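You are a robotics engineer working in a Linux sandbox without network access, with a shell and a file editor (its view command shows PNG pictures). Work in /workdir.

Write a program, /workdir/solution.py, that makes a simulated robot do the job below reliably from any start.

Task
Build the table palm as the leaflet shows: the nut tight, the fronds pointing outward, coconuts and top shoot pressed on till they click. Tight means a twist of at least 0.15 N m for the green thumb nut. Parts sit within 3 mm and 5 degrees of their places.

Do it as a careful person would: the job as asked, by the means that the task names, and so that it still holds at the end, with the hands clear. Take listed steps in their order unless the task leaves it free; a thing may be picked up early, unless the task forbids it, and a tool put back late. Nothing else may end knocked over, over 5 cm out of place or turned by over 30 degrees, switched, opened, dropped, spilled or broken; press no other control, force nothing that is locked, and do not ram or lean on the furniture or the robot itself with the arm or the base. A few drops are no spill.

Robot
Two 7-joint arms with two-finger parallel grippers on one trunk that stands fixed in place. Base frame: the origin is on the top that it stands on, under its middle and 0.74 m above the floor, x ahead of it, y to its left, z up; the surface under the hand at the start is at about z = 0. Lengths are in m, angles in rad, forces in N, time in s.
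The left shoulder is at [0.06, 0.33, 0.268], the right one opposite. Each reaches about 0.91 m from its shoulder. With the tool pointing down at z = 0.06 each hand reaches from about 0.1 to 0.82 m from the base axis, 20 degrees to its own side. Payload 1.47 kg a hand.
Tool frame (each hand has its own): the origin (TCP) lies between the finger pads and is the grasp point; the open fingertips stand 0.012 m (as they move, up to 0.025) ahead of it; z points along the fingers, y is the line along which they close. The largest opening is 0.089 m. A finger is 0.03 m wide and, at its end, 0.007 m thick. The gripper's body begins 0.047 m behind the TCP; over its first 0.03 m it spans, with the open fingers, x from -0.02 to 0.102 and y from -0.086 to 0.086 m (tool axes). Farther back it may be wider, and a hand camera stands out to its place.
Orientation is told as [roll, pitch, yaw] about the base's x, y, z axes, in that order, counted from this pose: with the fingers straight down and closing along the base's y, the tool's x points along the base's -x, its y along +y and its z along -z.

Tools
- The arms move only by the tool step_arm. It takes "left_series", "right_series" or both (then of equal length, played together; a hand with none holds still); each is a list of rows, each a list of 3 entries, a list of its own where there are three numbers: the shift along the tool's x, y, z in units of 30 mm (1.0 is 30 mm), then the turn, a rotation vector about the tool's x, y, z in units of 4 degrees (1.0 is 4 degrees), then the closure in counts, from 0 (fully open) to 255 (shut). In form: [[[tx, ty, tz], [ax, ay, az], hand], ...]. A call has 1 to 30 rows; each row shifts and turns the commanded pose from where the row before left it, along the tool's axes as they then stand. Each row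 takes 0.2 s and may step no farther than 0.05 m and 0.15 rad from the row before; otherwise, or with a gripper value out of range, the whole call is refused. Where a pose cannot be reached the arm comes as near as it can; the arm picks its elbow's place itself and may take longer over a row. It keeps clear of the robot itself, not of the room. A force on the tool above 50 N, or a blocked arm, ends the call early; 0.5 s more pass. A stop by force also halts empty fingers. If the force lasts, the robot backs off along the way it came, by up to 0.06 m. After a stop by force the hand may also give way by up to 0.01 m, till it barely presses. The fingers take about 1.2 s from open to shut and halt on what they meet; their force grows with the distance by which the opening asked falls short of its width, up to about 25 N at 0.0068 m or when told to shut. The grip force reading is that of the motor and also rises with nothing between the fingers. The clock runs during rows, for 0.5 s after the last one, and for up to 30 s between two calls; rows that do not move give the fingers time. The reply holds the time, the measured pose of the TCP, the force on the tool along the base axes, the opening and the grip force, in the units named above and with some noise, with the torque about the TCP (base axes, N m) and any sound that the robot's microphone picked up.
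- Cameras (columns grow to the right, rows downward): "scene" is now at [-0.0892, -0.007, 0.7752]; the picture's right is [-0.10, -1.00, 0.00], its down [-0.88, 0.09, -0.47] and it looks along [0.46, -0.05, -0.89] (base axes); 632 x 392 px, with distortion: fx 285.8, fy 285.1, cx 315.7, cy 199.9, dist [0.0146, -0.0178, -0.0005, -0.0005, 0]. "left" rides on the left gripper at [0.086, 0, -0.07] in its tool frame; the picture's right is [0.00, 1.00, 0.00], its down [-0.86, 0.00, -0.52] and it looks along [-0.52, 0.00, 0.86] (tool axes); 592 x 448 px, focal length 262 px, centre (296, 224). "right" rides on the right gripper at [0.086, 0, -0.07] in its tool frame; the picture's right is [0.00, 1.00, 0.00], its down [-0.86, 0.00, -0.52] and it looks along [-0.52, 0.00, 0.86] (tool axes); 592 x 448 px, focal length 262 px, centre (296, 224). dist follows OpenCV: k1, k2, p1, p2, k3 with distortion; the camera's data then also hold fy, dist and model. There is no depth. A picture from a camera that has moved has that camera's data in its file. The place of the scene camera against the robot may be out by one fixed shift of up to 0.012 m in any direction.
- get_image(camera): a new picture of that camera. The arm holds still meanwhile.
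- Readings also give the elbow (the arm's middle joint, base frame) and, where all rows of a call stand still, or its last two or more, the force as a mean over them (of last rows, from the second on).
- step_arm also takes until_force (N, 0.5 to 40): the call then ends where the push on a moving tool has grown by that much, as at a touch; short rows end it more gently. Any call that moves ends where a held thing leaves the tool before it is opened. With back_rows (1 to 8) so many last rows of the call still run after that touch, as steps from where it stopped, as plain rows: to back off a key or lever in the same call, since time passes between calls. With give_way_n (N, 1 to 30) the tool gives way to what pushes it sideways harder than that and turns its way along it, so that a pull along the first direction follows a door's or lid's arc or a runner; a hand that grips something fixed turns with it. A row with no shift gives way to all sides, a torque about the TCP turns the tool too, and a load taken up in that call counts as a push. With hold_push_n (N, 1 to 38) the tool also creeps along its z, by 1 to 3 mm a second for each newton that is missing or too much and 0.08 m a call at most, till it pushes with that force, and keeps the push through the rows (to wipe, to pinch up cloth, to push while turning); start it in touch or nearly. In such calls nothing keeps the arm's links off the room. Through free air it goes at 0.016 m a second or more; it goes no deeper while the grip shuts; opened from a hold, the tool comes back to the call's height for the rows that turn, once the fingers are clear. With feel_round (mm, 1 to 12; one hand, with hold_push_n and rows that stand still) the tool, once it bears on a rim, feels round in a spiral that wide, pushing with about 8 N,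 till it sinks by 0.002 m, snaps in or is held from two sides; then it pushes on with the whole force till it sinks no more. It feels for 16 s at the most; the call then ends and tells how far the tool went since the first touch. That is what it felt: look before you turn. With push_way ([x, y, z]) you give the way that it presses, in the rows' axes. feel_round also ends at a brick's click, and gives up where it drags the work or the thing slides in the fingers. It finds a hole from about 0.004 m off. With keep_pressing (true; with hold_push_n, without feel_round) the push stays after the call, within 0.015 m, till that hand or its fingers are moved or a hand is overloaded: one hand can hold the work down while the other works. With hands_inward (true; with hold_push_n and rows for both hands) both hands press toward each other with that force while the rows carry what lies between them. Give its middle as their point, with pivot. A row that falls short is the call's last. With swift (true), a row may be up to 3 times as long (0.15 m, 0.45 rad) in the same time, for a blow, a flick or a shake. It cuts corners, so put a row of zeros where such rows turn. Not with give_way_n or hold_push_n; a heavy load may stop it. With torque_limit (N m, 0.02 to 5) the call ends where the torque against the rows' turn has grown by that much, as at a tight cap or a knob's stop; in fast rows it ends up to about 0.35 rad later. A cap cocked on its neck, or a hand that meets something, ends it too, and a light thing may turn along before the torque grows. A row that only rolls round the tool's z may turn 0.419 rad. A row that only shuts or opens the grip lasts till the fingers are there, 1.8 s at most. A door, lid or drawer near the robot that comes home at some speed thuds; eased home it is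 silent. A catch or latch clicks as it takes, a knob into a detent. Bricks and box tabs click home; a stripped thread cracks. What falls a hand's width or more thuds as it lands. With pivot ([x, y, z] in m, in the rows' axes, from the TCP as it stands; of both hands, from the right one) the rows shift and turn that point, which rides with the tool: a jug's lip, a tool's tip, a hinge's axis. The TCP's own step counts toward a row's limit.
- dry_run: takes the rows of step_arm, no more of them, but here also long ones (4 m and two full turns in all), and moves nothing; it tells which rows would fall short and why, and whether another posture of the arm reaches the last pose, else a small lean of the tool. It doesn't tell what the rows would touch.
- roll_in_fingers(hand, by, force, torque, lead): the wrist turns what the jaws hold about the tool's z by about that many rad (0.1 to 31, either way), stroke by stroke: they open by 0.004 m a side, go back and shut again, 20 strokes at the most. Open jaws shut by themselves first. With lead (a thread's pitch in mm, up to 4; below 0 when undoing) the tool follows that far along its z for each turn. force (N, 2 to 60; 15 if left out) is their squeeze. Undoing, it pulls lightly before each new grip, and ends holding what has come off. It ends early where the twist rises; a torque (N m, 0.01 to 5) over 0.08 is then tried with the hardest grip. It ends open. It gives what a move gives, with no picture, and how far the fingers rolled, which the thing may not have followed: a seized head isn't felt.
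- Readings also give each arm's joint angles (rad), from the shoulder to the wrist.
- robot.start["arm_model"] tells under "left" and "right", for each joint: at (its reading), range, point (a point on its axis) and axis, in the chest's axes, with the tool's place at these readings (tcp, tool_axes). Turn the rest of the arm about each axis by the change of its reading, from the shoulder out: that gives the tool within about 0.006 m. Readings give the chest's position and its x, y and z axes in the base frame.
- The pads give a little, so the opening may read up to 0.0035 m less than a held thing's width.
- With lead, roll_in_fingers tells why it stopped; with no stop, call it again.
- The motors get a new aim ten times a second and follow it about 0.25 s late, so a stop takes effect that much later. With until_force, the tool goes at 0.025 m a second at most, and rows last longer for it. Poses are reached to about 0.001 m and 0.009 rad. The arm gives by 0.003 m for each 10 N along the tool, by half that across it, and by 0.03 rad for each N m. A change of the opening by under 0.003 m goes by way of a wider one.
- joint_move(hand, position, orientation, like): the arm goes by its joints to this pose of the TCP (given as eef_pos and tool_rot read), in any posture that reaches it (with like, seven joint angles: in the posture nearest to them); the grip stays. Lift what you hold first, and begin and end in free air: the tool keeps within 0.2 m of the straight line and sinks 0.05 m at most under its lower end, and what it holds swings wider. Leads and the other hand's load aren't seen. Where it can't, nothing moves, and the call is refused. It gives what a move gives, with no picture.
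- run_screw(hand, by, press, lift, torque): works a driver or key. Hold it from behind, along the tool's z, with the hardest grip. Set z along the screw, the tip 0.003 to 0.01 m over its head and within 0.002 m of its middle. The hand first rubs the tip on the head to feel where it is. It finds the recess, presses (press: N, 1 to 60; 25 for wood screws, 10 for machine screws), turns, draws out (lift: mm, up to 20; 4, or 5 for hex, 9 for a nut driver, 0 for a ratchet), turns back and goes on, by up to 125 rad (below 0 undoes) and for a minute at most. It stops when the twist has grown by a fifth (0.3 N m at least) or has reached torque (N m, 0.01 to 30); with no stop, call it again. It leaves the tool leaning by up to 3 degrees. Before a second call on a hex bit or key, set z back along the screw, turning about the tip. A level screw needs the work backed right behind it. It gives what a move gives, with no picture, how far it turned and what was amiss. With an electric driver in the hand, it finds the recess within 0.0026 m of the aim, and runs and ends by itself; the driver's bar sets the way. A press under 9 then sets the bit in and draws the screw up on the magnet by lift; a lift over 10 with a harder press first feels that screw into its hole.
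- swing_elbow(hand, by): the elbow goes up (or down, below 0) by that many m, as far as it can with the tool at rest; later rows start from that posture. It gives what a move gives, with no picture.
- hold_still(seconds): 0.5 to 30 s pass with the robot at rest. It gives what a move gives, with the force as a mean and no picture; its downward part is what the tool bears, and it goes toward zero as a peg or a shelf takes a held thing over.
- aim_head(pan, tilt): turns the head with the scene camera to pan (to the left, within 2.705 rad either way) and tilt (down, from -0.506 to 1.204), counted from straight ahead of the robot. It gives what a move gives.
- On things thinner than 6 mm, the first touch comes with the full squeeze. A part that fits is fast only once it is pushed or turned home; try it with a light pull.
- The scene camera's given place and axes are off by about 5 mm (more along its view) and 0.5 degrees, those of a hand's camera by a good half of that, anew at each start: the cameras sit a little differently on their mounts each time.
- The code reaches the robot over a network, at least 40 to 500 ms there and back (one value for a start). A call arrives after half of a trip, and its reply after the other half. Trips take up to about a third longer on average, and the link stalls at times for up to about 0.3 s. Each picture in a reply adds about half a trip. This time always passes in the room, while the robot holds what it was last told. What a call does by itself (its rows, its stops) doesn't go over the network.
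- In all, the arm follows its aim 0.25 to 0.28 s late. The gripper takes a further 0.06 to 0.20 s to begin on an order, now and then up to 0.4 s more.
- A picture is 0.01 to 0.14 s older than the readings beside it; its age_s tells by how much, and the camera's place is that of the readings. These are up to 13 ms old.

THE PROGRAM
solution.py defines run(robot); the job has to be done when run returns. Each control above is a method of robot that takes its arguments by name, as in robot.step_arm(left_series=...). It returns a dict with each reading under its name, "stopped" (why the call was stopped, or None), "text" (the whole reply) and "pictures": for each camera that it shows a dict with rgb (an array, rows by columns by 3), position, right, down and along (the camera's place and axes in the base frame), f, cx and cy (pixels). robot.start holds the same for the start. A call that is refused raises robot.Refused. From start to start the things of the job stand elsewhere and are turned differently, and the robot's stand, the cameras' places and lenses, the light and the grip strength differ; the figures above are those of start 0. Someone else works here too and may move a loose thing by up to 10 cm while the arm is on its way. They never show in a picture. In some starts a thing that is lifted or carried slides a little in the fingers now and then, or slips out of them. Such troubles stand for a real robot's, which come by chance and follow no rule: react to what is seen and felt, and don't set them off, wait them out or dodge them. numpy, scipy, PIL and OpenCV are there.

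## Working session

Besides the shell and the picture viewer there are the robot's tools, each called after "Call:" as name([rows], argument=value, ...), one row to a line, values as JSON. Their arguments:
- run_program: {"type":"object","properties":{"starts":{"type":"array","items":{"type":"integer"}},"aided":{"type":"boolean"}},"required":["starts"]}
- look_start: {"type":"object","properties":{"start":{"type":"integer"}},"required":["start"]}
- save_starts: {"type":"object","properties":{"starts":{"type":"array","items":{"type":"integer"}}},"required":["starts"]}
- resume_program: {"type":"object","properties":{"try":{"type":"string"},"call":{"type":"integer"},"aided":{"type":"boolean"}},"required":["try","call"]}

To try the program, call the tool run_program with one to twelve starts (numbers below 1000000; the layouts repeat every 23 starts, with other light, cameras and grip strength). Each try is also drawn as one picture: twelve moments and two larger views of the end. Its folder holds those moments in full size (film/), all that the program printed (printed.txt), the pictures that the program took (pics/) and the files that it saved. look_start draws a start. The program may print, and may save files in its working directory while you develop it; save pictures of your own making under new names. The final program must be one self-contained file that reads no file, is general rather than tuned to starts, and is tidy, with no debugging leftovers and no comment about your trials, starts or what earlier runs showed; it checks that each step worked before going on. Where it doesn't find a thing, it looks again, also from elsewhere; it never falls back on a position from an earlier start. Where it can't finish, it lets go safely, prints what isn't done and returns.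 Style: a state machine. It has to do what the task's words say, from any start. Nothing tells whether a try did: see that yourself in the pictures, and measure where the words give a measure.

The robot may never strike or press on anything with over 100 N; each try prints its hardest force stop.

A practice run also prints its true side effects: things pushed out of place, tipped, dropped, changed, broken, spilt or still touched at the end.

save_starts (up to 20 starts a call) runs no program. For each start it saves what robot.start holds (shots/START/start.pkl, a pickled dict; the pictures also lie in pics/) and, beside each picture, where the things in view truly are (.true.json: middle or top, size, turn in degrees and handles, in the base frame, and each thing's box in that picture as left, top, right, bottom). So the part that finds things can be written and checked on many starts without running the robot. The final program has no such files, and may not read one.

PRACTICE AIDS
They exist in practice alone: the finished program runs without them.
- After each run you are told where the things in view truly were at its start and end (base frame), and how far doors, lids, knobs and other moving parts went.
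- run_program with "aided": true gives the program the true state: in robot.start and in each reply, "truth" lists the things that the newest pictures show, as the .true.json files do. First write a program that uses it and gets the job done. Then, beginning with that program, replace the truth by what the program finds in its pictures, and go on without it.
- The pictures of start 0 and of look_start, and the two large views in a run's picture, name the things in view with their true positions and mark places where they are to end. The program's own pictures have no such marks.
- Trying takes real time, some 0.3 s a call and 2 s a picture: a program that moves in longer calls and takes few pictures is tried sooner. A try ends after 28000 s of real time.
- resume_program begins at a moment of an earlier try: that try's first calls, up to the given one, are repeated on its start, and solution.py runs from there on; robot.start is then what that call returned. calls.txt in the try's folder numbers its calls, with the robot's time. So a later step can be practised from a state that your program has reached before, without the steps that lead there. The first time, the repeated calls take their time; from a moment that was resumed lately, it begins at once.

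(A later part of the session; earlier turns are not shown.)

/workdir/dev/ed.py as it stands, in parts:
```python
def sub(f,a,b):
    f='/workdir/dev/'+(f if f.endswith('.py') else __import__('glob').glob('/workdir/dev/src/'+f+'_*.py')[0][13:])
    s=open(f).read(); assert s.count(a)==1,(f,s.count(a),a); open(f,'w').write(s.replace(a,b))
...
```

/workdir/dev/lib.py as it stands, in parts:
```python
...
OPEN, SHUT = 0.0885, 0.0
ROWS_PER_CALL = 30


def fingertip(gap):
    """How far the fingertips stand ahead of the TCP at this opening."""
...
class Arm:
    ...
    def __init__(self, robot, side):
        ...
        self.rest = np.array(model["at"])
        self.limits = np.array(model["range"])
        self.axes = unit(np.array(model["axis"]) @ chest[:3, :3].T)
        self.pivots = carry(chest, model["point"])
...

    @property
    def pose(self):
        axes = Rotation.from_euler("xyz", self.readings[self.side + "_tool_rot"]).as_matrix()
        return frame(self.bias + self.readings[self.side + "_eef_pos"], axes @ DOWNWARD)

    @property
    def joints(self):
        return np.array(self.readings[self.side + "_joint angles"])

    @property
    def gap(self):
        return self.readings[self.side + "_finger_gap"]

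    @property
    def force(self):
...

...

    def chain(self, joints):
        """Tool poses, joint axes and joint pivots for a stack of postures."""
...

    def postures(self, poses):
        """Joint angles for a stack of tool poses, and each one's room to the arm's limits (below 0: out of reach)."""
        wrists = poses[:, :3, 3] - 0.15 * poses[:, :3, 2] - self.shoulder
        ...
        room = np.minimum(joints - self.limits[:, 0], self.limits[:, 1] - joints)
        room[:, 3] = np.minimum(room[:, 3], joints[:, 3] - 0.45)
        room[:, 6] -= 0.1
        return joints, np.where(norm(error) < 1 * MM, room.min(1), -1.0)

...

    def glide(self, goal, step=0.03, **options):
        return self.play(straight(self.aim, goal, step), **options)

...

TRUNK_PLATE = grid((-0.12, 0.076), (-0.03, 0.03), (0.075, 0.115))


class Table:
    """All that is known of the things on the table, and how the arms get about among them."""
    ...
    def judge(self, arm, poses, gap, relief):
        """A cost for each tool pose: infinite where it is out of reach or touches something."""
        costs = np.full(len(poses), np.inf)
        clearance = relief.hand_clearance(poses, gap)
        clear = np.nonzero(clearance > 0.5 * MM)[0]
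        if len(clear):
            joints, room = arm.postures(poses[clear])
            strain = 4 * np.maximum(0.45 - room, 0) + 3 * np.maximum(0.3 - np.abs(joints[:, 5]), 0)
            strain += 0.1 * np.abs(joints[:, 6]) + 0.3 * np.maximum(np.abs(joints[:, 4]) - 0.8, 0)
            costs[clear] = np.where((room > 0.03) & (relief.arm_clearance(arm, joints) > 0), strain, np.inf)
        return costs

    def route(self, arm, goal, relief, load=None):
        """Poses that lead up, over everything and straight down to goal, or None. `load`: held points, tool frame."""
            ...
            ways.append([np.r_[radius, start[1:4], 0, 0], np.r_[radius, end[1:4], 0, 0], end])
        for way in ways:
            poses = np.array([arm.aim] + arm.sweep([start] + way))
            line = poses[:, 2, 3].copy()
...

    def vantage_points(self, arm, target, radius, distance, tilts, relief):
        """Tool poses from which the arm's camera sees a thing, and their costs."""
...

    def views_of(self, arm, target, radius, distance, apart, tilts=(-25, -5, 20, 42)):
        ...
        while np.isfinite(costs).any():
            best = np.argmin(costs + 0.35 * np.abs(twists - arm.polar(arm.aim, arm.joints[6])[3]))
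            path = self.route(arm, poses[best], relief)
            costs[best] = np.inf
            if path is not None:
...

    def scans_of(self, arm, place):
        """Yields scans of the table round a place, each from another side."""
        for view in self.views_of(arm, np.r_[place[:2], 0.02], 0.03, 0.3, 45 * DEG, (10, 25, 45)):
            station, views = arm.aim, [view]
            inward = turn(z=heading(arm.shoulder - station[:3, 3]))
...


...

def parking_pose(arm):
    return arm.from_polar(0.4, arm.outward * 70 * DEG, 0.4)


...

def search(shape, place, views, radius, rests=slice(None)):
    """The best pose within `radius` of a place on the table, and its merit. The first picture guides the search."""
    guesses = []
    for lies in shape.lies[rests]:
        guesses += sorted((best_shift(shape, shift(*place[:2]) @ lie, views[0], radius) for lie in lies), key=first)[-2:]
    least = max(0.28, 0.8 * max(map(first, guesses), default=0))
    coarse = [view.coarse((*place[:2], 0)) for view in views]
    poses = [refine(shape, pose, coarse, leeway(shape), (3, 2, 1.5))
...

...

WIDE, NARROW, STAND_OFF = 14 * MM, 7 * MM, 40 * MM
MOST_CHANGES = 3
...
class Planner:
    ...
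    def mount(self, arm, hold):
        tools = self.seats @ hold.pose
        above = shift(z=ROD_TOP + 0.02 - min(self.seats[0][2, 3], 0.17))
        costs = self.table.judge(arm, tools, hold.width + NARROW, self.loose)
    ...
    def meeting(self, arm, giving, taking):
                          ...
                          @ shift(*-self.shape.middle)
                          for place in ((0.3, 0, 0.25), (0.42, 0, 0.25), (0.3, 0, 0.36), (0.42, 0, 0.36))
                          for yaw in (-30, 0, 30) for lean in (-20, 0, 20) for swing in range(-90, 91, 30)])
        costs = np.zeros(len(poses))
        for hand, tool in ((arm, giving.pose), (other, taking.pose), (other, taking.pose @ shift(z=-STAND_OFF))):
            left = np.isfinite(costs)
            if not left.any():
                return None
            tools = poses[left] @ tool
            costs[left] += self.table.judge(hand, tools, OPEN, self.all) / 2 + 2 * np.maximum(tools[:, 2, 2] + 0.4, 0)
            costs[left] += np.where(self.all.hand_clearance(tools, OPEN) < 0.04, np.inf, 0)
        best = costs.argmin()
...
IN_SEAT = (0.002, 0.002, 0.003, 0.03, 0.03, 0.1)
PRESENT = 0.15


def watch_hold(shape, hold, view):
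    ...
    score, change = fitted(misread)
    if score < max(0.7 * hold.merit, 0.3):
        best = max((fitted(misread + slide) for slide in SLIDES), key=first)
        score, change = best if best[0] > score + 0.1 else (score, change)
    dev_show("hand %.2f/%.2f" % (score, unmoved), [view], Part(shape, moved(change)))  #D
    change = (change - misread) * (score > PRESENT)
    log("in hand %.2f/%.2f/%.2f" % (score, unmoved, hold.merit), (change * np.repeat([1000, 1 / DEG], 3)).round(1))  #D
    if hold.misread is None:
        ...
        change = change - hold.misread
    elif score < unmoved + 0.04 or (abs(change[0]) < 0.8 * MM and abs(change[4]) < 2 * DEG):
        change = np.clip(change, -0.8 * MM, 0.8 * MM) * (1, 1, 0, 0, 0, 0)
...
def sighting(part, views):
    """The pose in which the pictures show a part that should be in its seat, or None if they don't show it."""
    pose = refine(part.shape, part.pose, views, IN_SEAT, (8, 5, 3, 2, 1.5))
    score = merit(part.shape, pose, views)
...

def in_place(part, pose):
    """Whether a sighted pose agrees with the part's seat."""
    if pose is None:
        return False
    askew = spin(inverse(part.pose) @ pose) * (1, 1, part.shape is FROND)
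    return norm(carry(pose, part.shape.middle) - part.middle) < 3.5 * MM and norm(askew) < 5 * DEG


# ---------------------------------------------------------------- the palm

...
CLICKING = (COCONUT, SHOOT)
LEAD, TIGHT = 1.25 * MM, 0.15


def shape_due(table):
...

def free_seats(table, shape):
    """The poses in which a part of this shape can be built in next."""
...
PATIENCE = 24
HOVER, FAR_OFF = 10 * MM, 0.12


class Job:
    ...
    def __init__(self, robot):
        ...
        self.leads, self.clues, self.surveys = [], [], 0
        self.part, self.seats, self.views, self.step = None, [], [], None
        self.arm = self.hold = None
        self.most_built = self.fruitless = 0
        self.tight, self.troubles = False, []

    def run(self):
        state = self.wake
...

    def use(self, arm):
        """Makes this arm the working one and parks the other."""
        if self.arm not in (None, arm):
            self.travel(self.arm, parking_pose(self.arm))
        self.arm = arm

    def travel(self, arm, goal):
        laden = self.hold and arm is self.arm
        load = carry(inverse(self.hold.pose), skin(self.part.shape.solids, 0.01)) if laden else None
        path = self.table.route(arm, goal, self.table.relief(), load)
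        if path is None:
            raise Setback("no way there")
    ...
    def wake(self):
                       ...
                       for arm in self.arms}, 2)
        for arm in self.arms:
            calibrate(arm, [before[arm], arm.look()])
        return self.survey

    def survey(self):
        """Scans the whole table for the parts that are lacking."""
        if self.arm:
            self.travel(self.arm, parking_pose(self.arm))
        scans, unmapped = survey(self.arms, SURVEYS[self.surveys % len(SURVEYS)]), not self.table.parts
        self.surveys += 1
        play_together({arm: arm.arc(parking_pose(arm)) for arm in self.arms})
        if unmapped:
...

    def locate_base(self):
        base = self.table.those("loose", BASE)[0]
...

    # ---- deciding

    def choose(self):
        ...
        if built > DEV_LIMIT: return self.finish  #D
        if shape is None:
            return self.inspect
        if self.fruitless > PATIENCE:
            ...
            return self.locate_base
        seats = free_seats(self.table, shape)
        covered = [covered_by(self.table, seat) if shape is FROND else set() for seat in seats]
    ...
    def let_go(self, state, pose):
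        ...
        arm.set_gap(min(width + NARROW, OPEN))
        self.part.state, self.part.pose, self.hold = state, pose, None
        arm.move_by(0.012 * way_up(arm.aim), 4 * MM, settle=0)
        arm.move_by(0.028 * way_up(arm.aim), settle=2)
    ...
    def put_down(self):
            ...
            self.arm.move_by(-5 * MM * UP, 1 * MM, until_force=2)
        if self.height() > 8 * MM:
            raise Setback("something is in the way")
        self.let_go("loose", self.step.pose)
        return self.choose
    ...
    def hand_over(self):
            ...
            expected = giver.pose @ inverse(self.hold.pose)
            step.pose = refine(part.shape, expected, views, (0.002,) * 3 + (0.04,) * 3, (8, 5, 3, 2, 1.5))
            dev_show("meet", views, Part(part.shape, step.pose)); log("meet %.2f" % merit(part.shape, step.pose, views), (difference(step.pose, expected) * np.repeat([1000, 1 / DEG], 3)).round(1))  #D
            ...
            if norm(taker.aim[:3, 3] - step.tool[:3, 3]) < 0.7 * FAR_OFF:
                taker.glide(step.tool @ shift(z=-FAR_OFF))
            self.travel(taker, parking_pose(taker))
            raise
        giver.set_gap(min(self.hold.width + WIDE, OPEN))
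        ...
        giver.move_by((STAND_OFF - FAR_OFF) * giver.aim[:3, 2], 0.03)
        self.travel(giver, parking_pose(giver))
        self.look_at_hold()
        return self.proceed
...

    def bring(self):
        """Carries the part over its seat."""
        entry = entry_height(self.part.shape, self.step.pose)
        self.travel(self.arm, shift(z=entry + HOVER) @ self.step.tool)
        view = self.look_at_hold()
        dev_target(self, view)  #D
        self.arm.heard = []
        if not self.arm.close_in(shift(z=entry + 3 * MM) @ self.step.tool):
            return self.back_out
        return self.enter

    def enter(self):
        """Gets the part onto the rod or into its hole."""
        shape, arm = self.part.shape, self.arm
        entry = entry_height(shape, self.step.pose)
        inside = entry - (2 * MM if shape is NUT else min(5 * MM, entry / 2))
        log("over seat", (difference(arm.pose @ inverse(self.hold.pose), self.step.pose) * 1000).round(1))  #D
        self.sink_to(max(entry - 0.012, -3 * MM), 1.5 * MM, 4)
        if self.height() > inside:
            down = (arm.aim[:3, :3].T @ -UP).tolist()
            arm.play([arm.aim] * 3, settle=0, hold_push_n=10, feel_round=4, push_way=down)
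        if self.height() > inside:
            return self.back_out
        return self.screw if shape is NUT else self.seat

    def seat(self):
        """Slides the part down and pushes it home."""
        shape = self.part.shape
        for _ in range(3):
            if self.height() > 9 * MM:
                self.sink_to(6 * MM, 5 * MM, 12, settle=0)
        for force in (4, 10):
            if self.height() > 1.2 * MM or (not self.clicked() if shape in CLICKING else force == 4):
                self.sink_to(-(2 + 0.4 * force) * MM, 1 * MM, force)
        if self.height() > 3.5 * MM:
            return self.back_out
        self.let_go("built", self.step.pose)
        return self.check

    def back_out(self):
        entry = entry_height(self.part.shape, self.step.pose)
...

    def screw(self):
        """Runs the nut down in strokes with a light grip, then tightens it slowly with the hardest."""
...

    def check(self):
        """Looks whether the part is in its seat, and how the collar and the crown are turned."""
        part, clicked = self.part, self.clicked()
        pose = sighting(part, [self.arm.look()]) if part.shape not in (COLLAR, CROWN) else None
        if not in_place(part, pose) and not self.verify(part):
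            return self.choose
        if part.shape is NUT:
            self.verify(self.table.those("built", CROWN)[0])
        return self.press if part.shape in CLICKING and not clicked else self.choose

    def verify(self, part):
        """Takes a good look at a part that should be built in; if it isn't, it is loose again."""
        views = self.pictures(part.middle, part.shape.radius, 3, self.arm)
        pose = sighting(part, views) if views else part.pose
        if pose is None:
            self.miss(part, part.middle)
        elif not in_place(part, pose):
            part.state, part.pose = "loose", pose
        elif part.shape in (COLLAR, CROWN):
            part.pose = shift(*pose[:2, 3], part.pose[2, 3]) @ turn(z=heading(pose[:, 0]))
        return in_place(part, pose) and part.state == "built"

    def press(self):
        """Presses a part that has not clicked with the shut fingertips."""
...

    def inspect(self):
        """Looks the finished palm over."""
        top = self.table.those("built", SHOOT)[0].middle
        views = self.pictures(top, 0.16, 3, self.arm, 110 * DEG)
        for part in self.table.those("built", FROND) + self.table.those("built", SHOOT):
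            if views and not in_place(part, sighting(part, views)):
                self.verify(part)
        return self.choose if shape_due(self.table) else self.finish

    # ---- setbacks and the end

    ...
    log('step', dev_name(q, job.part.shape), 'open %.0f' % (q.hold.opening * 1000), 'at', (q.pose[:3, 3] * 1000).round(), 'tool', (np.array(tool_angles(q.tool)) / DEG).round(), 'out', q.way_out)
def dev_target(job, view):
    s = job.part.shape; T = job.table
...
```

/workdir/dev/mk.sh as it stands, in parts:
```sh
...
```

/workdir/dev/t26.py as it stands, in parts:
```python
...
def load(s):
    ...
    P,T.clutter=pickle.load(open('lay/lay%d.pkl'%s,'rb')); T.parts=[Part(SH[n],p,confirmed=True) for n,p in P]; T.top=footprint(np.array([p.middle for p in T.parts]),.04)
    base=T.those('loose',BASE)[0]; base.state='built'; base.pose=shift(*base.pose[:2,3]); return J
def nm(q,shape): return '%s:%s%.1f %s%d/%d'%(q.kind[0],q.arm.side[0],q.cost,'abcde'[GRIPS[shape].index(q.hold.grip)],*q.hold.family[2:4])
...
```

```bash
cd /workdir/dev; cp -r src src_020; python3 - <<'E'
from ed import *
# ---- arm
sub('b','''    def chain(self, joints):''','''    @property
    def drift(self):
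        """How far the joints have wandered from the plain posture, in which the elbow is on top."""
        return np.abs(self.joints - self.postures(self.pose[None])[0][0])[[2, 4, 5]].max()

    @property
    def parking(self):
        return self.from_polar(0.46, self.outward * 70 * DEG, HIGH)

    @property
    def parked(self):
        return norm(self.aim[:3, 3] - self.parking[:3, 3]) < 0.03

    def chain(self, joints):''')
sub('b','''ROWS_PER_CALL = 30
''','''ROWS_PER_CALL = 30
HIGH = 0.4
PLAIN_RANGE = np.array([[-4, 4], [-1.2, 4], [-4, 4], [0.45, 4], [-2.35, 2.35], [0.1, 4], [-2.95, 2.95]])
''')
sub('b','''        self.limits = np.array(model["range"])
''','''        self.limits = np.clip(model["range"], PLAIN_RANGE[:, :1], PLAIN_RANGE[:, 1:])
''')
sub('b','''        room[:, 3] = np.minimum(room[:, 3], joints[:, 3] - 0.45)
        room[:, 6] -= 0.1
''','')
sub('b','''"""Joint angles for a stack of tool poses, and each one's room to the arm's limits (below 0: out of reach)."""''','''"""The plain postures for a stack of tool poses, and each one's room to its limits (below 0: out of reach)."""''')
sub('b','''    def glide(self, goal''','''    def swing_to(self, goal):
        """Goes to goal by the joints, into the plain posture."""
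        orientation = Rotation.from_matrix(goal[:3, :3] @ DOWNWARD).as_euler("xyz")
        return self.note(self.robot.joint_move(hand=self.side, position=(goal[:3, 3] - self.bias).tolist(),
                                               orientation=orientation.tolist(),
                                               like=self.postures(goal[None])[0][0].tolist()))

    def glide(self, goal''')
# ---- table
sub('h','''TRUNK_PLATE = grid((-0.12, 0.076), (-0.03, 0.03), (0.075, 0.115))
''','''TRUNK_PLATE = grid((-0.12, 0.076), (-0.03, 0.03), (0.075, 0.115))
HAND_AXIS = np.array([(0, 0, 0), (0.09, 0, -0.08), (0, 0, -0.18), (0, 0, -0.3)])
OFF_OTHER_SHOULDER = np.array([0.12, 0.135, 0.165, 0.18])
''')
between('h','''        costs = np.full(len(poses), np.inf)
''','''    def route(''','''        costs = np.full(len(poses), np.inf)
        crowding = OFF_OTHER_SHOULDER - norm(carry(poses, HAND_AXIS)[..., :2] - self.other(arm).shoulder[:2])
        clear = np.nonzero((relief.hand_clearance(poses, gap) > 0.5 * MM) & (crowding.max(1) < 0.008))[0]
        if len(clear):
            joints, room = arm.postures(poses[clear])
            strain = 4 * np.maximum(0.45 - room, 0) + 100 * np.maximum(crowding[clear].max(1) + 0.025, 0)
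            strain += 0.1 * np.abs(joints[:, 6]) + 0.3 * np.maximum(np.abs(joints[:, 4]) - 0.8, 0)
            costs[clear] = np.where((room > 0.03) & (relief.arm_clearance(arm, joints) > 0), strain, np.inf)
        return costs

''')
between('h','''        for way in ways:
''','''    def vantage_points''','''        awkward = []
        for way in ways:
            poses = np.array([arm.aim] + arm.sweep([start] + way))
            line = poses[:, 2, 3].copy()
            needed = line - relief.clearance(carry(poses, points), 0.016) + 0.016
            for _ in range(3):
                needed = ndimage.maximum_filter1d(needed, 3)
                floor = np.maximum(needed, line if load is None else min(line[0], line[-1]))
                poses[:, 2, 3] = np.minimum(np.maximum.accumulate(floor), np.maximum.accumulate(floor[::-1])[::-1])
                joints, room = arm.postures(poses)
                lacking = np.maximum(-relief.arm_clearance(arm, joints), 0)
                if lacking.max() < 2 * MM:
                    break
                needed = np.where(lacking > 0, poses[:, 2, 3] + lacking + 5 * MM, needed)
            if lacking.max() < 2 * MM and poses[:, 2, 3].max() < 0.55:
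                path = [arm.aim]
                for pose in [*poses, goal]:
                    if norm(difference(pose, path[-1])) > 1e-4:
                        path += straight(path[-1], pose, 0.045 if load is None else 0.035, 0.14)
                path = path[1:] or path
                if room.min() < -0.05:
                    awkward.append(path)
                elif arm.reaches(path):
                    return path
        return next(filter(arm.reaches, awkward), None)

    def perch(self, arm, pose):
        """The place high up, between the shoulder and a pose, where the arm can safely move by its joints."""
        _, bearing, _, twist, _, _ = arm.polar(pose)
        bearing = arm.outward * np.clip(arm.outward * bearing, -60 * DEG * self.other(arm).parked, 100 * DEG)
        return arm.from_polar(0.42, bearing, HIGH, np.clip(twist, -2.7, 2.7))

    def rise(self, arm, load=None):
        if arm.aim[2, 3] < HIGH - 0.03:
            upward = straight(arm.aim, frame([*arm.aim[:2, 3], HIGH], arm.aim[:3, :3]))
            arm.play(self.route(arm, self.perch(arm, arm.aim), self.relief(), load) or upward)
        if arm.pose[2, 3] < HIGH - 0.08:
            raise Setback("the hand can't rise")

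    def park(self, arm):
        if not arm.parked:
            self.rise(arm)
            arm.swing_to(arm.parking)

    def way_to(self, arm, goal, relief, load=None, bearable_drift=-1):
        """A route to goal, for which an arm that is parked, has wandered far or finds none first swings round."""
        path = None if arm.parked or arm.drift > 1.0 else self.route(arm, goal, relief, load)
        if path is None and (arm.parked or arm.drift > bearable_drift):
            self.rise(arm, load)
            arm.swing_to(self.perch(arm, goal))
            path = self.route(arm, goal, relief, load)
        return path

''')
sub('h','''            best = np.argmin(costs + 0.35 * np.abs(twists - arm.polar(arm.aim, arm.joints[6])[3]))
            path = self.route(arm, poses[best], relief)
''','''            best = np.argmin(costs + 0.35 * np.abs(twists - arm.polar(arm.aim, arm.joints[6])[3]))
            path = self.way_to(arm, poses[best], relief, bearable_drift=0.5)
''')
between('h','''

def parking_pose(arm):''',None,'')
sub('h','''        for view in self.views_of(arm, np.r_[place[:2], 0.02], 0.03, 0.3, 45 * DEG, (10, 25, 45)):
''','''        for view in self.overviews_of(arm, np.r_[place[:2], 0.02]):
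''')
sub('h','''    def scans_of(self''','''    def overviews_of(self, arm, target):
        return self.views_of(arm, target, 0.03, 0.3, 45 * DEG, (10, 25, 45))

    def scans_of(self''')
# ---- find
sub('i','''def search(shape, place, views, radius, rests=slice(None)):
    """The best pose within `radius` of a place on the table, and its merit. The first picture guides the search."""
    guesses = []
    for lies in shape.lies[rests]:
        guesses += sorted((best_shift(shape, shift(*place[:2]) @ lie, views[0], radius) for lie in lies), key=first)[-2:]
''','''def search(shape, place, views, radius, rests=slice(None), level=0.0):
    """The merit and pose of the best fit that lies within `radius` of a place. The first picture guides the search."""
    guesses, ground = [], shift(*place[:2], level)
    for lies in shape.lies[rests]:
        guesses += sorted((best_shift(shape, ground @ lie, views[0], radius) for lie in lies), key=first)[-2:]
''')
sub('i','view.coarse((*place[:2], 0))','view.coarse(ground[:3, 3])')
# ---- plan
sub('j','''                          for place in ((0.3, 0, 0.25), (0.42, 0, 0.25), (0.3, 0, 0.36), (0.42, 0, 0.36))
''','''                          for place in grid((0.3, 0.4, 0.5), (0,), (0.25, 0.36))
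''')
sub('j','''        for hand, tool in ((arm, giving.pose), (other, taking.pose), (other, taking.pose @ shift(z=-STAND_OFF))):
            left = np.isfinite(costs)
            if not left.any():
                return None
            tools = poses[left] @ tool
            costs[left] += self.table.judge(hand, tools, OPEN, self.all) / 2 + 2 * np.maximum(tools[:, 2, 2] + 0.4, 0)
''','''        for back, (hand, hold) in itertools.product((0, FAR_OFF), ((arm, giving), (other, taking))):
            left = np.isfinite(costs)
            if not left.any():
                return None
            tools = poses[left] @ hold.pose @ shift(z=-back)
            costs[left] += self.table.judge(hand, tools, OPEN, self.all) / 2 + 1.5 * np.maximum(tools[:, 2, 2] + 0.4, 0)
''')
sub('j','WIDE, NARROW, STAND_OFF = 14 * MM, 7 * MM, 40 * MM','WIDE, NARROW, STAND_OFF, FAR_OFF = 14 * MM, 7 * MM, 40 * MM, 110 * MM')
sub('j','''        above = shift(z=ROD_TOP + 0.02 - min(self.seats[0][2, 3], 0.17))''','''        above = shift(z=ROD_TOP + 0.03 - min(self.seats[0][2, 3], 0.17))''')
# ---- hold
between('k','''    if score < max(0.7 * hold.merit, 0.3):''','''    dev_show("hand''','''    if 0 < unmoved and score < max(0.6 * hold.merit, 0.2):
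        best = max((fitted(misread + slide) for slide in SLIDES), key=first)
        score, change = best if best[0] > max(score + 0.2, 0.75 * hold.merit) else (score, change)
''')
sub('k','(score > PRESENT)\n','(score > PRESENT and unmoved > 0)\n')
sub('k','score < unmoved + 0.04 or','score < unmoved + 0.08 or')
between('k','''def in_place(''',None,'''def in_place(part, pose):
    """Whether a sighted pose agrees with the part's seat. A part on the rod may have moved with the whole palm."""
    if pose is None:
        return False
    root = np.array([0, 0, 0.015])
    offset = (carry(pose, root) - carry(part.pose, root)) * ((0.4, 0.4, 1) if part.shape in STACKED else 1)
    askew = spin(inverse(part.pose) @ pose) * (1, 1, part.shape is FROND)
    return norm(offset) < 4 * MM and norm(askew) < 8 * DEG
''')
# ---- palm
sub('l','''LEAD, TIGHT = 1.25 * MM, 0.15
''','''LEAD, TIGHT = 1.25 * MM, 0.15
DROOP = shift(z=6 * MM) @ turn(y=3.5 * DEG) @ shift(z=-6 * MM)
''')
sub('l','''def free_seats(''','''def keystone(table):
    """The highest disc of the palm, which shows where the palm stands."""
    discs = [part for part in table.those("built") if part.shape in (BASE, *RINGS, COLLAR, CROWN)]
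    return max(discs or table.those("loose", BASE), key=lambda part: part.pose[2, 3])


def move_palm(table, way):
    for part in table.those("built"):
        part.pose = shift(*way[:2]) @ part.pose


def free_seats(''')
# ---- job
sub('m','''HOVER, FAR_OFF = 10 * MM, 0.12
''','''HOVER = 30 * MM
PECKS = sorted(((2.0 * MM * (x + y % 2 / 2), 1.5 * MM * y) for x in range(-2, 3) for y in range(-2, 3)),
               key=lambda peck: np.hypot(peck[0], 1.3 * peck[1]))[:21]
''')
sub('m','''        self.tight, self.troubles = False, []
''','''        self.tight = self.inspected = False
        self.palm, self.troubles = "unsure", []
''')
between('m','''    def use(self, arm):''','''        if path is None:''','''    def use(self, arm):
        """Makes this arm the working one and parks the other."""
        self.table.park(self.table.other(arm))
        self.arm = arm

    def travel(self, arm, goal):
        laden = self.hold and arm is self.arm
        load = carry(inverse(self.hold.pose), skin(self.part.shape.solids, 0.01)) if laden else None
        path = self.table.way_to(arm, goal, self.table.relief(), load)
''')
sub('m','''        if self.arm:
            self.travel(self.arm, parking_pose(self.arm))
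        scans, unmapped''','''        for arm in self.arms if self.surveys else ():
            self.table.park(arm)
        scans, unmapped''')
sub('m','arm.arc(parking_pose(arm))','arm.arc(arm.parking)')
between('m','''    def locate_base(self):''','''    # ---- deciding''','''    def locate_palm(self):
        """Measures where the palm stands and how its highest disc is turned."""
        top = keystone(self.table)
        target = carry(top.pose, (0, 0, ROD_TOP - 0.04)) if top.shape is BASE else top.middle
        views = self.pictures(target, 0.05, 4 if top.shape is BASE else 3, self.arm, 100 * DEG)
        if not views:
            raise Setback("no view of the palm")
        pose = refine(top.shape, shift(*top.pose[:3, 3]) @ turn(z=heading(top.pose[:, 0])), views, ON_TABLE, WIDE_REACH)
        dev_show("palm", views, Part(top.shape, pose)); log("palm %.2f" % merit(top.shape, pose, views), (difference(pose, top.pose) * np.repeat([1000, 1 / DEG], 3)).round(1))  #D
        if merit(top.shape, pose, views) < PRESENT:
            return self.seek_palm
        if norm(pose[:2, 3] - top.pose[:2, 3]) > 1.5 * MM:
            move_palm(self.table, pose[:3, 3] - top.pose[:3, 3])
        top.pose, top.state, self.palm = pose, "built", "measured"
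        return self.choose

    def seek_palm(self):
        """Looks from well above for a palm that is not where it stood."""
        top = keystone(self.table)
        self.use(self.nearest_arm(top.middle))
        self.table.rise(self.arm)
        views = list(itertools.islice(self.table.overviews_of(self.arm, np.r_[top.pose[:2, 3], 0.14]), 3))
        score, pose = max((search(top.shape, top.middle + way, views, 0.04, slice(1), top.pose[2, 3])
                           for way in grid((-0.07, 0, 0.07), (-0.07, 0, 0.07), (0,))), key=first)
        log("sought palm %.2f" % score, None if pose is None else (difference(pose, top.pose) * 1000).round(1))  #D
        self.palm = "unsure"
        if score > LIKELY:
            move_palm(self.table, pose[:3, 3] - top.pose[:3, 3])
            top.pose = shift(*pose[:2, 3], top.pose[2, 3]) @ turn(z=heading(pose[:, 0]))
        else:
            self.miss(top, top.middle)
        return self.choose

''')
between('m','''        if shape is None:
            return self.inspect''','''        seats = free_seats''','''        if self.fruitless > PATIENCE or (shape is None and self.inspected):
            return self.finish
        if self.palm in ("unsure", "lost") and BASE not in self.table.lacking():
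            return self.locate_palm if self.palm == "unsure" else self.seek_palm
        if shape in (SHOOT, None) and not self.inspected:
            return self.inspect
        if self.clues:
            return self.seek
        self.follow_leads()
        loose = self.table.those("loose", shape)
        if not loose:
            return self.survey
        if shape is BASE:
            return self.locate_palm
''')
sub('m','''        self.step = None
        if self.hold.failures < 2 and self.fruitless <= PATIENCE:
''','''        self.step = None
        if self.fruitless > PATIENCE + 2:
            return self.lower
        self.use(self.arm)
        if self.hold.failures < 2 and self.fruitless <= PATIENCE and self.palm != "lost":
''')
sub('m','''        self.part.state, self.part.pose, self.hold = state, pose, None
''','''        self.part.state, self.part.pose, self.hold, self.inspected = state, pose, None, False
''')
sub('m','''        if self.height() > 8 * MM:
            raise Setback("something is in the way")
''','''        if self.height() > 22 * MM:
            self.table.clutter[footprint(carry(self.step.pose, self.part.shape.corners))] = self.height()
            self.arm.move_by(0.02 * UP)
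            raise Setback("something is in the way")
''')
sub('m','''                taker.glide(step.tool @ shift(z=-FAR_OFF))
            self.travel(taker, parking_pose(taker))
''','''                taker.glide(step.tool @ shift(z=-FAR_OFF))
''')
sub('m','''        self.travel(giver, parking_pose(giver))
''','''        self.use(taker)
''')
sub('m','''(0.002,) * 3 + (0.04,) * 3, (8, 5, 3, 2, 1.5))''','''(0.002,) * 3 + (0.04,) * 3, WIDE_REACH)''')
sub('k','IN_SEAT, (8, 5, 3, 2, 1.5))','IN_SEAT, WIDE_REACH)')
sub('k','PRESENT = 0.15\n','WIDE_REACH = (8, 5, 3, 2, 1.5)\nPRESENT = 0.15\n')
between('m','''    def bring(self):''','''    def screw(self):''','''    def bring(self):
        """Carries the part over its seat."""
        entry = entry_height(self.part.shape, self.step.pose)
        self.travel(self.arm, shift(z=entry + HOVER) @ self.step.tool)
        self.watch_palm(self.look_at_hold().without(self.part.solids))
        self.arm.heard = []
        if not self.arm.close_in(shift(z=entry + 4 * MM) @ self.step.tool):
            return self.back_out
        return self.enter

    def watch_palm(self, view):
        """Checks that the palm stands where it did, and follows it if it has slid a little."""
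        top = keystone(self.table)
        pose = refine(top.shape, top.pose, [view], ON_TABLE, WIDE_REACH)
        score, way = merit(top.shape, pose, [view]), pose[:3, 3] - top.pose[:3, 3]
        log("target %.2f/%.2f" % (score, merit(top.shape, top.pose, [view])), (way * 1000).round(1)); dev_show("target", [view], Part(top.shape, pose))  #D
        if 0 < score < PRESENT and self.palm != "measured":
            self.palm, self.step = "lost", None
            raise Setback("the palm is not where it stood")
        if score > max(merit(top.shape, top.pose, [view]) + 0.2, 0.3) and norm(way) > 3 * MM:
            move_palm(self.table, way)
            self.seats, self.step.pose = shift(*way) @ np.array(self.seats), shift(*way) @ self.step.pose
        self.palm = "seen"

    def enter(self):
        """Gets the part onto the rod or into its hole; while it meets the rim, tries again a little aside."""
        shape, arm = self.part.shape, self.arm
        entry = entry_height(shape, self.step.pose)
        inside, depth = entry - (2 * MM if shape is NUT else min(5 * MM, entry / 2)), max(entry - 0.012, -3 * MM)
        log("over seat", (difference(arm.pose @ inverse(self.hold.pose), self.step.pose) * 1000).round(1))  #D
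        aside, rim = turn(z=heading(arm.aim[:, 1]) - 90 * DEG), -np.inf
        for number, peck in enumerate(PECKS):
            if number:
                lifted = shift(z=max(rim, entry) + 3 * MM - self.height()) @ arm.aim
                tool = shift(*carry(aside, (*peck, 0))) @ self.step.tool
                arm.play([lifted, lifted, frame([*tool[:2, 3], lifted[2, 3]], tool[:3, :3])], settle=1)
            self.sink_to(depth, 1.5 * MM, 4)
            rim = max(rim, self.height())
            if inside < self.height() and (not number or self.height() < rim - 1 * MM):
                self.sink_to(depth, 1.5 * MM, 9)
            if self.height() <= inside:
                log("entered at peck", number, np.round(np.array(peck) * 1000, 1))  #D
                self.palm = "unsure" if number > 2 else self.palm
                return self.screw if shape is NUT else self.seat
        self.palm = "unsure"
        return self.back_out

    def seat(self):
        """Slides the part down and pushes it home."""
        shape, felt = self.part.shape, self.clicked()
        for _ in range(3):
            if self.height() > 9 * MM:
                self.sink_to(6 * MM, 5 * MM, 12, settle=0)
        for force in (4, 10):
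            if not felt or self.height() > 1.2 * MM or (shape in CLICKING and not self.clicked()):
                felt = self.sink_to(-(2 + 0.5 * force) * MM, 1 * MM, force)["stopped"] or self.clicked()
        if not felt or self.height() > 3.5 * MM:
            return self.back_out
        self.let_go("built", self.step.pose @ DROOP if shape is FROND else self.step.pose)
        return self.check

    def back_out(self):
        entry = entry_height(self.part.shape, self.step.pose)
        self.arm.move_by((entry + HOVER - self.height()) * UP, 5 * MM)
        raise Setback("the part did not go in")

''')
between('m','''    def check(self):''','''    def press(self):''','''    def check(self):
        """Looks whether the part is in its seat."""
        part, clicked = self.part, self.clicked()
        if not in_place(part, sighting(part, [self.arm.look()])) and not self.verify(part):
            return self.choose
        if part.shape in (COLLAR, NUT):
            self.palm = "unsure"
        return self.press if part.shape in CLICKING and not clicked else self.choose

    def verify(self, part):
        """Takes a good look at a part that should be built in; if it isn't, it is loose again."""
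        views = self.pictures(part.middle, part.shape.radius, 3, self.arm)
        pose = sighting(part, views) if views else part.pose
        if in_place(part, pose):
            return True
        if pose is None:
            self.miss(part, part.middle)
        else:
            part.state, part.pose = "loose", pose
        self.palm, self.tight = "unsure", self.tight and part.shape is not NUT
        return False

''')
between('m','''    def inspect(self):''','''    # ---- setbacks''','''    def inspect(self):
        """Looks the fronds and the top shoot over."""
        views = self.pictures(self.table.those("built", NUT)[0].middle + 0.02 * UP, 0.16, 3, self.arm, 110 * DEG)
        for part in self.table.those("built", FROND) + self.table.those("built", SHOOT):
            if views and not in_place(part, sighting(part, views)):
                self.verify(part)
        self.inspected = True
        return self.choose

''')
sub('m','''        if self.arm:
            self.travel(self.arm, parking_pose(self.arm))
        return None''','''        for arm in self.arms:
            self.table.park(arm)
        return None''')
sub('rec.py','''def dev_target(job, view):''','''def dev_target_old(job, view):''')
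E
grep -n "parking_pose" src/*; ./mk.sh; python3 -c "
from lib import *
print(np.round(np.array(PECKS)*1000,1).tolist())"; export OMP_NUM_THREADS=1 OPENBLAS_NUM_THREADS=1; sed -i "s/base.pose=shift(\*base.pose\[:2,3\]); return J/base.pose=shift(*base.pose[:2,3]); J.palm='seen'; J.inspected=True; return J/" t26.py; (timeout 560 python3 t26.py 46 48 49 50 54 56 60 68 70 74 75 76 > p1.txt 2>&1 &) ; timeout 560 python3 t26.py 78 80 81 82 84 85 86 87 88 89 90 > p2.txt 2>&1; sleep 15; cat p1.txt p2.txt | cut -c1-420
```

```text
[[0.0, 0.0], [-2.0, 0.0], [2.0, 0.0], [-1.0, -1.5], [-1.0, 1.5], [1.0, -1.5], [1.0, 1.5], [-3.0, -1.5], [-3.0, 1.5], [3.0, -1.5], [3.0, 1.5], [0.0, -3.0], [0.0, 3.0], [-4.0, 0.0], [4.0, 0.0], [-2.0, -3.0], [-2.0, 3.0], [2.0, -3.0], [2.0, 3.0], [5.0, -1.5], [5.0, 1.5]]
46 30s finish fr t:r7.6 c135/9 h:l5.6 a-32/10 m:l0.8 a-32/10 t156 3s
48 38s finish fr t:l7.6 c75/-9 p:l5.0 c75/-9 t11 7s | fr t:l4.0 b0/0 m:l1.9 b0/0 t1 2s | fr t:l4.9 b0/0 m:l2.8 b0/0 t1 1s
49 19s finish fr t:l4.3 a32/-10 m:l2.2 a32/-10 t11 0s | FROND NONE [357. 617.] t67 0s
50 17s finish fr t:l3.7 b0/0 m:l0.8 b0/0 t2 0s | fr t:l4.6 b10/0 m:l1.0 b10/0 t11 0s
54 33s finish co t:l18.2 b135/0 p:l15.8 b135/0 t131 8s | co t:r13.6 b120/0 p:r10.3 b120/0 t131 5s | co t:l7.9 b-75/0 p:l5.7 b-75/0 t90 2s | co t:r4.5 a-10/-7 m:r0.6 a-10/-7 t57 0s
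56 30s finish fr t:l3.9 b-10/0 m:l1.0 b-10/0 t11 4s | FROND NONE [838. 387.] t12 1s | to t:r3.3 b-90/-9 h:l2.3 a0/0 m:l0.0 a0/0 t85 4s
60 22s finish fr t:l5.7 d0/0 h:r3.3 a32/-10 m:r0.9 a32/-10 t67 3s | fr t:l3.6 b0/0 m:l0.6 b0/0 t11 0s
68 33s finish fr t:l6.8 c165/0 h:r5.3 a32/-10 m:r1.0 a32/-10 t156 4s | fr t:r4.2 b0/0 m:r2.1 b0/0 t1 2s | fr t:l6.8 b-10/0 m:l3.0 b-10/0 t11 1s
70 25s finish 
74 21s finish nu t:r1.6 b-30/0 p:r1.2 b-30/0 t0 1s
75 32s finish fr t:r3.5 b0/0 m:r1.4 b0/0 t1 3s | fr t:r5.1 b0/0 m:r3.0 b0/0 t2 2s | fr t:r6.0 b0/0 m:r2.6 b0/0 t11 1s
76 30s finish fr t:r4.9 b0/0 m:r2.8 b0/0 t4 1s
78 36s finish fr t:r5.4 e-30/0 p:r2.9 e-30/0 t11 9s
80 23s finish fr t:r2.5 c-15/0 p:r2.3 c-15/0 t10 5s
81 31s finish fr t:r4.6 b0/0 m:r2.4 b0/0 t11 2s | fr t:r6.0 b0/0 m:r2.6 b0/0 t11 1s
82 38s finish nu t:l2.5 b-30/0 p:l1.9 b-30/0 t0 1s | fr t:l3.9 c-45/0 p:l2.2 c-45/0 t15 7s | fr t:l3.6 b0/0 m:l1.4 b0/0 t0 3s | fr t:l4.3 b0/0 m:l2.2 b0/0 t10 1s | fr t:l5.7 b0/0 m:l2.8 b0/0 t13 1s
84 29s finish 
85 19s finish nu t:r1.3 b-15/0 p:r1.0 b-15/0 t0 1s | fr t:l4.6 b-10/0 m:l1.0 b-10/0 t11 0s
86 31s finish fr t:l4.7 e30/0 p:l2.4 e30/0 t12 6s | fr t:l3.5 a-32/-10 p:l2.2 a-32/-10 t11 4s | fr t:r5.9 b0/0 m:r1.0 b0/0 t3 0s
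87 33s finish COCONUT NONE [  -6. -300.] t131 0s | fr t:r5.4 e-30/0 h:l3.4 a32/-10 m:l1.0 a32/-10 t12 6s | fr t:r5.9 b-10/0 m:r3.1 b-10/0 t10 1s
88 29s finish COCONUT NONE [524. 409.] t57 0s | NUT NONE [215. 471.] t0 7s
89 45s finish fr t:l1.5 c-30/0 p:l1.1 c-30/0 t2 8s | nu t:r1.9 b-15/0 p:r1.7 b-15/0 t0 1s | to t:l1.1 c-15/0 p:l1.1 c-15/0 t0 2s
90 19s finish NUT NONE [486.  57.] t89 0s | fr t:l3.8 b-10/0 m:l0.8 b-10/0 t11 3s | fr t:l3.9 b-10/0 m:l1.0 b-10/0 t11 0s | fr t:l4.0 b-10/0 m:l1.1 b-10/0 t1 0s
```

```bash
cd /workdir/dev; python3 - <<'E'
from ed import *
sub('m',"[:21]","[:19]")
sub('m','''        pose = refine(top.shape, shift(*top.pose[:3, 3]) @ turn(z=heading(top.pose[:, 0])), views, ON_TABLE, WIDE_REACH)
''','''        upright = shift(*top.pose[:2, 3], top.pose[2, 3] * (top.shape is not BASE)) @ turn(z=heading(top.pose[:, 0]))
        pose = refine(top.shape, upright, views, ON_TABLE, WIDE_REACH)
''')
E
for r in 46 50 60 78; do grep "^== " ../runs/020_start$r/log.txt | sed -n '1p;$p'; grep -c get_image ../runs/020_start$r/calls.txt; done; python3 - <<'E'
import re,collections
L=[l for l in open('/workdir/runs/020_start46/log.txt') if l.startswith('== ')]
c=collections.Counter(); w=collections.Counter()
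def p(l):
    m=re.search(r'cpu (\d+) (\d+):(\d+):(\d+)',l); return l.split()[1],int(m[1]),int(m[2])*3600+int(m[3])*60+int(m[4])
for a,b in zip(L,L[1:]):
    a,b=p(a),p(b); c[a[0]]+=b[1]-a[1]; w[a[0]]+=b[2]-a[2]
print({k:(c[k],w[k]) for k in w})
E
```

```text
== wake   call 0 cpu 0 13:23:27
== finish top shoot  call 841 cpu 93 13:59:32
184
== wake   call 0 cpu 0 13:23:24
== finish frond  call 1538 cpu 188 14:22:02
353
== wake   call 0 cpu 0 13:23:22
== finish frond  call 1547 cpu 154 14:17:37
315
== wake   call 0 cpu 0 13:23:25
== finish frond  call 1033 cpu 127 14:16:24
218
{'wake': (1, 8), 'survey': (21, 116), 'choose': (36, 37), 'locate_base': (0, 38), 'locate': (12, 448), 'plan': (13, 13), 'take': (1, 367), 'proceed': (1, 3), 'bring': (6, 230), 'enter': (0, 195), 'seat': (0, 220), 'check': (0, 54), 'recover': (0, 1), 'screw': (0, 337), 'back_out': (0, 3), 'put_down': (0, 13), 'hand_over': (1, 68), 'inspect': (1, 14)}
```

```bash
cd /workdir/dev && ls && cat mk.sh && ./mk.sh dev && wc -l src/* ../solution.py && cat resume.txt 2>/dev/null; nproc; ls /workdir
```

```text
base.py
beads.npy
corr.txt
corr0r.npy
corr0r2.npy
cv0.py
dbg.py
dr.py
dr2.py
dr3.py
dr4.py
dr5.py
dry_019.pkl
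dry_020.pkl
e1.py
e10.py
e2.py
e3.py
e4.py
e5.py
e6.py
e7.py
e8.py
e9.py
ecommon.py
ed.py
edge0.py
exp.py
fr.py
lay
lg.sh
lib.py
mk.sh
mont.py
p1.txt
p2.txt
q1.py
rec.py
resume.txt
selfc.pkl
show.py
sm.py
src
src_020
src_v1
t1.py
t10.py
t11.py
t12.py
t13.py
t14.py
t15.py
t16.py
t17.py
t18.py
t19.py
t2.py
t20.py
t21.py
t22.py
t23.py
t24.py
t25.py
t26.py
t27.py
t28.py
t29.py
t3.py
t30.py
t31.py
t32.py
t33.py
t34.py
t35.py
t36.py
t4.py
t5.py
t6.py
t7.py
t8.py
t9.py
#!/bin/bash
# mk.sh: lib.py only; mk.sh dev [extra.py]: solution.py with the development aids; mk.sh final: the clean solution.py
cd /workdir/dev
cat src/*.py rec.py > lib.py
if [ "$1" = dev ]; then cat lib.py ${@:2} > ../solution.py; python3 -m py_compile ../solution.py; fi
if [ "$1" = final ]; then cat src/*.py | grep -v '#D$' > ../solution.py; python3 -m py_compile ../solution.py; fi
   118 src/a_geometry.py
   226 src/b_arm.py
   185 src/c_view.py
    72 src/d_hand.py
   199 src/e_fit.py
    62 src/f_parts.py
   145 src/g_terrain.py
   225 src/h_table.py
   150 src/i_find.py
   379 src/j_plan.py
    62 src/k_hold.py
    80 src/l_palm.py
   544 src/m_job.py
  2579 ../solution.py
  5026 total
/workdir/runs/016_start50/ck72.pkl
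2
__pycache__
dev
pics
runs
shots
solution.py
start0
up.py
v
```

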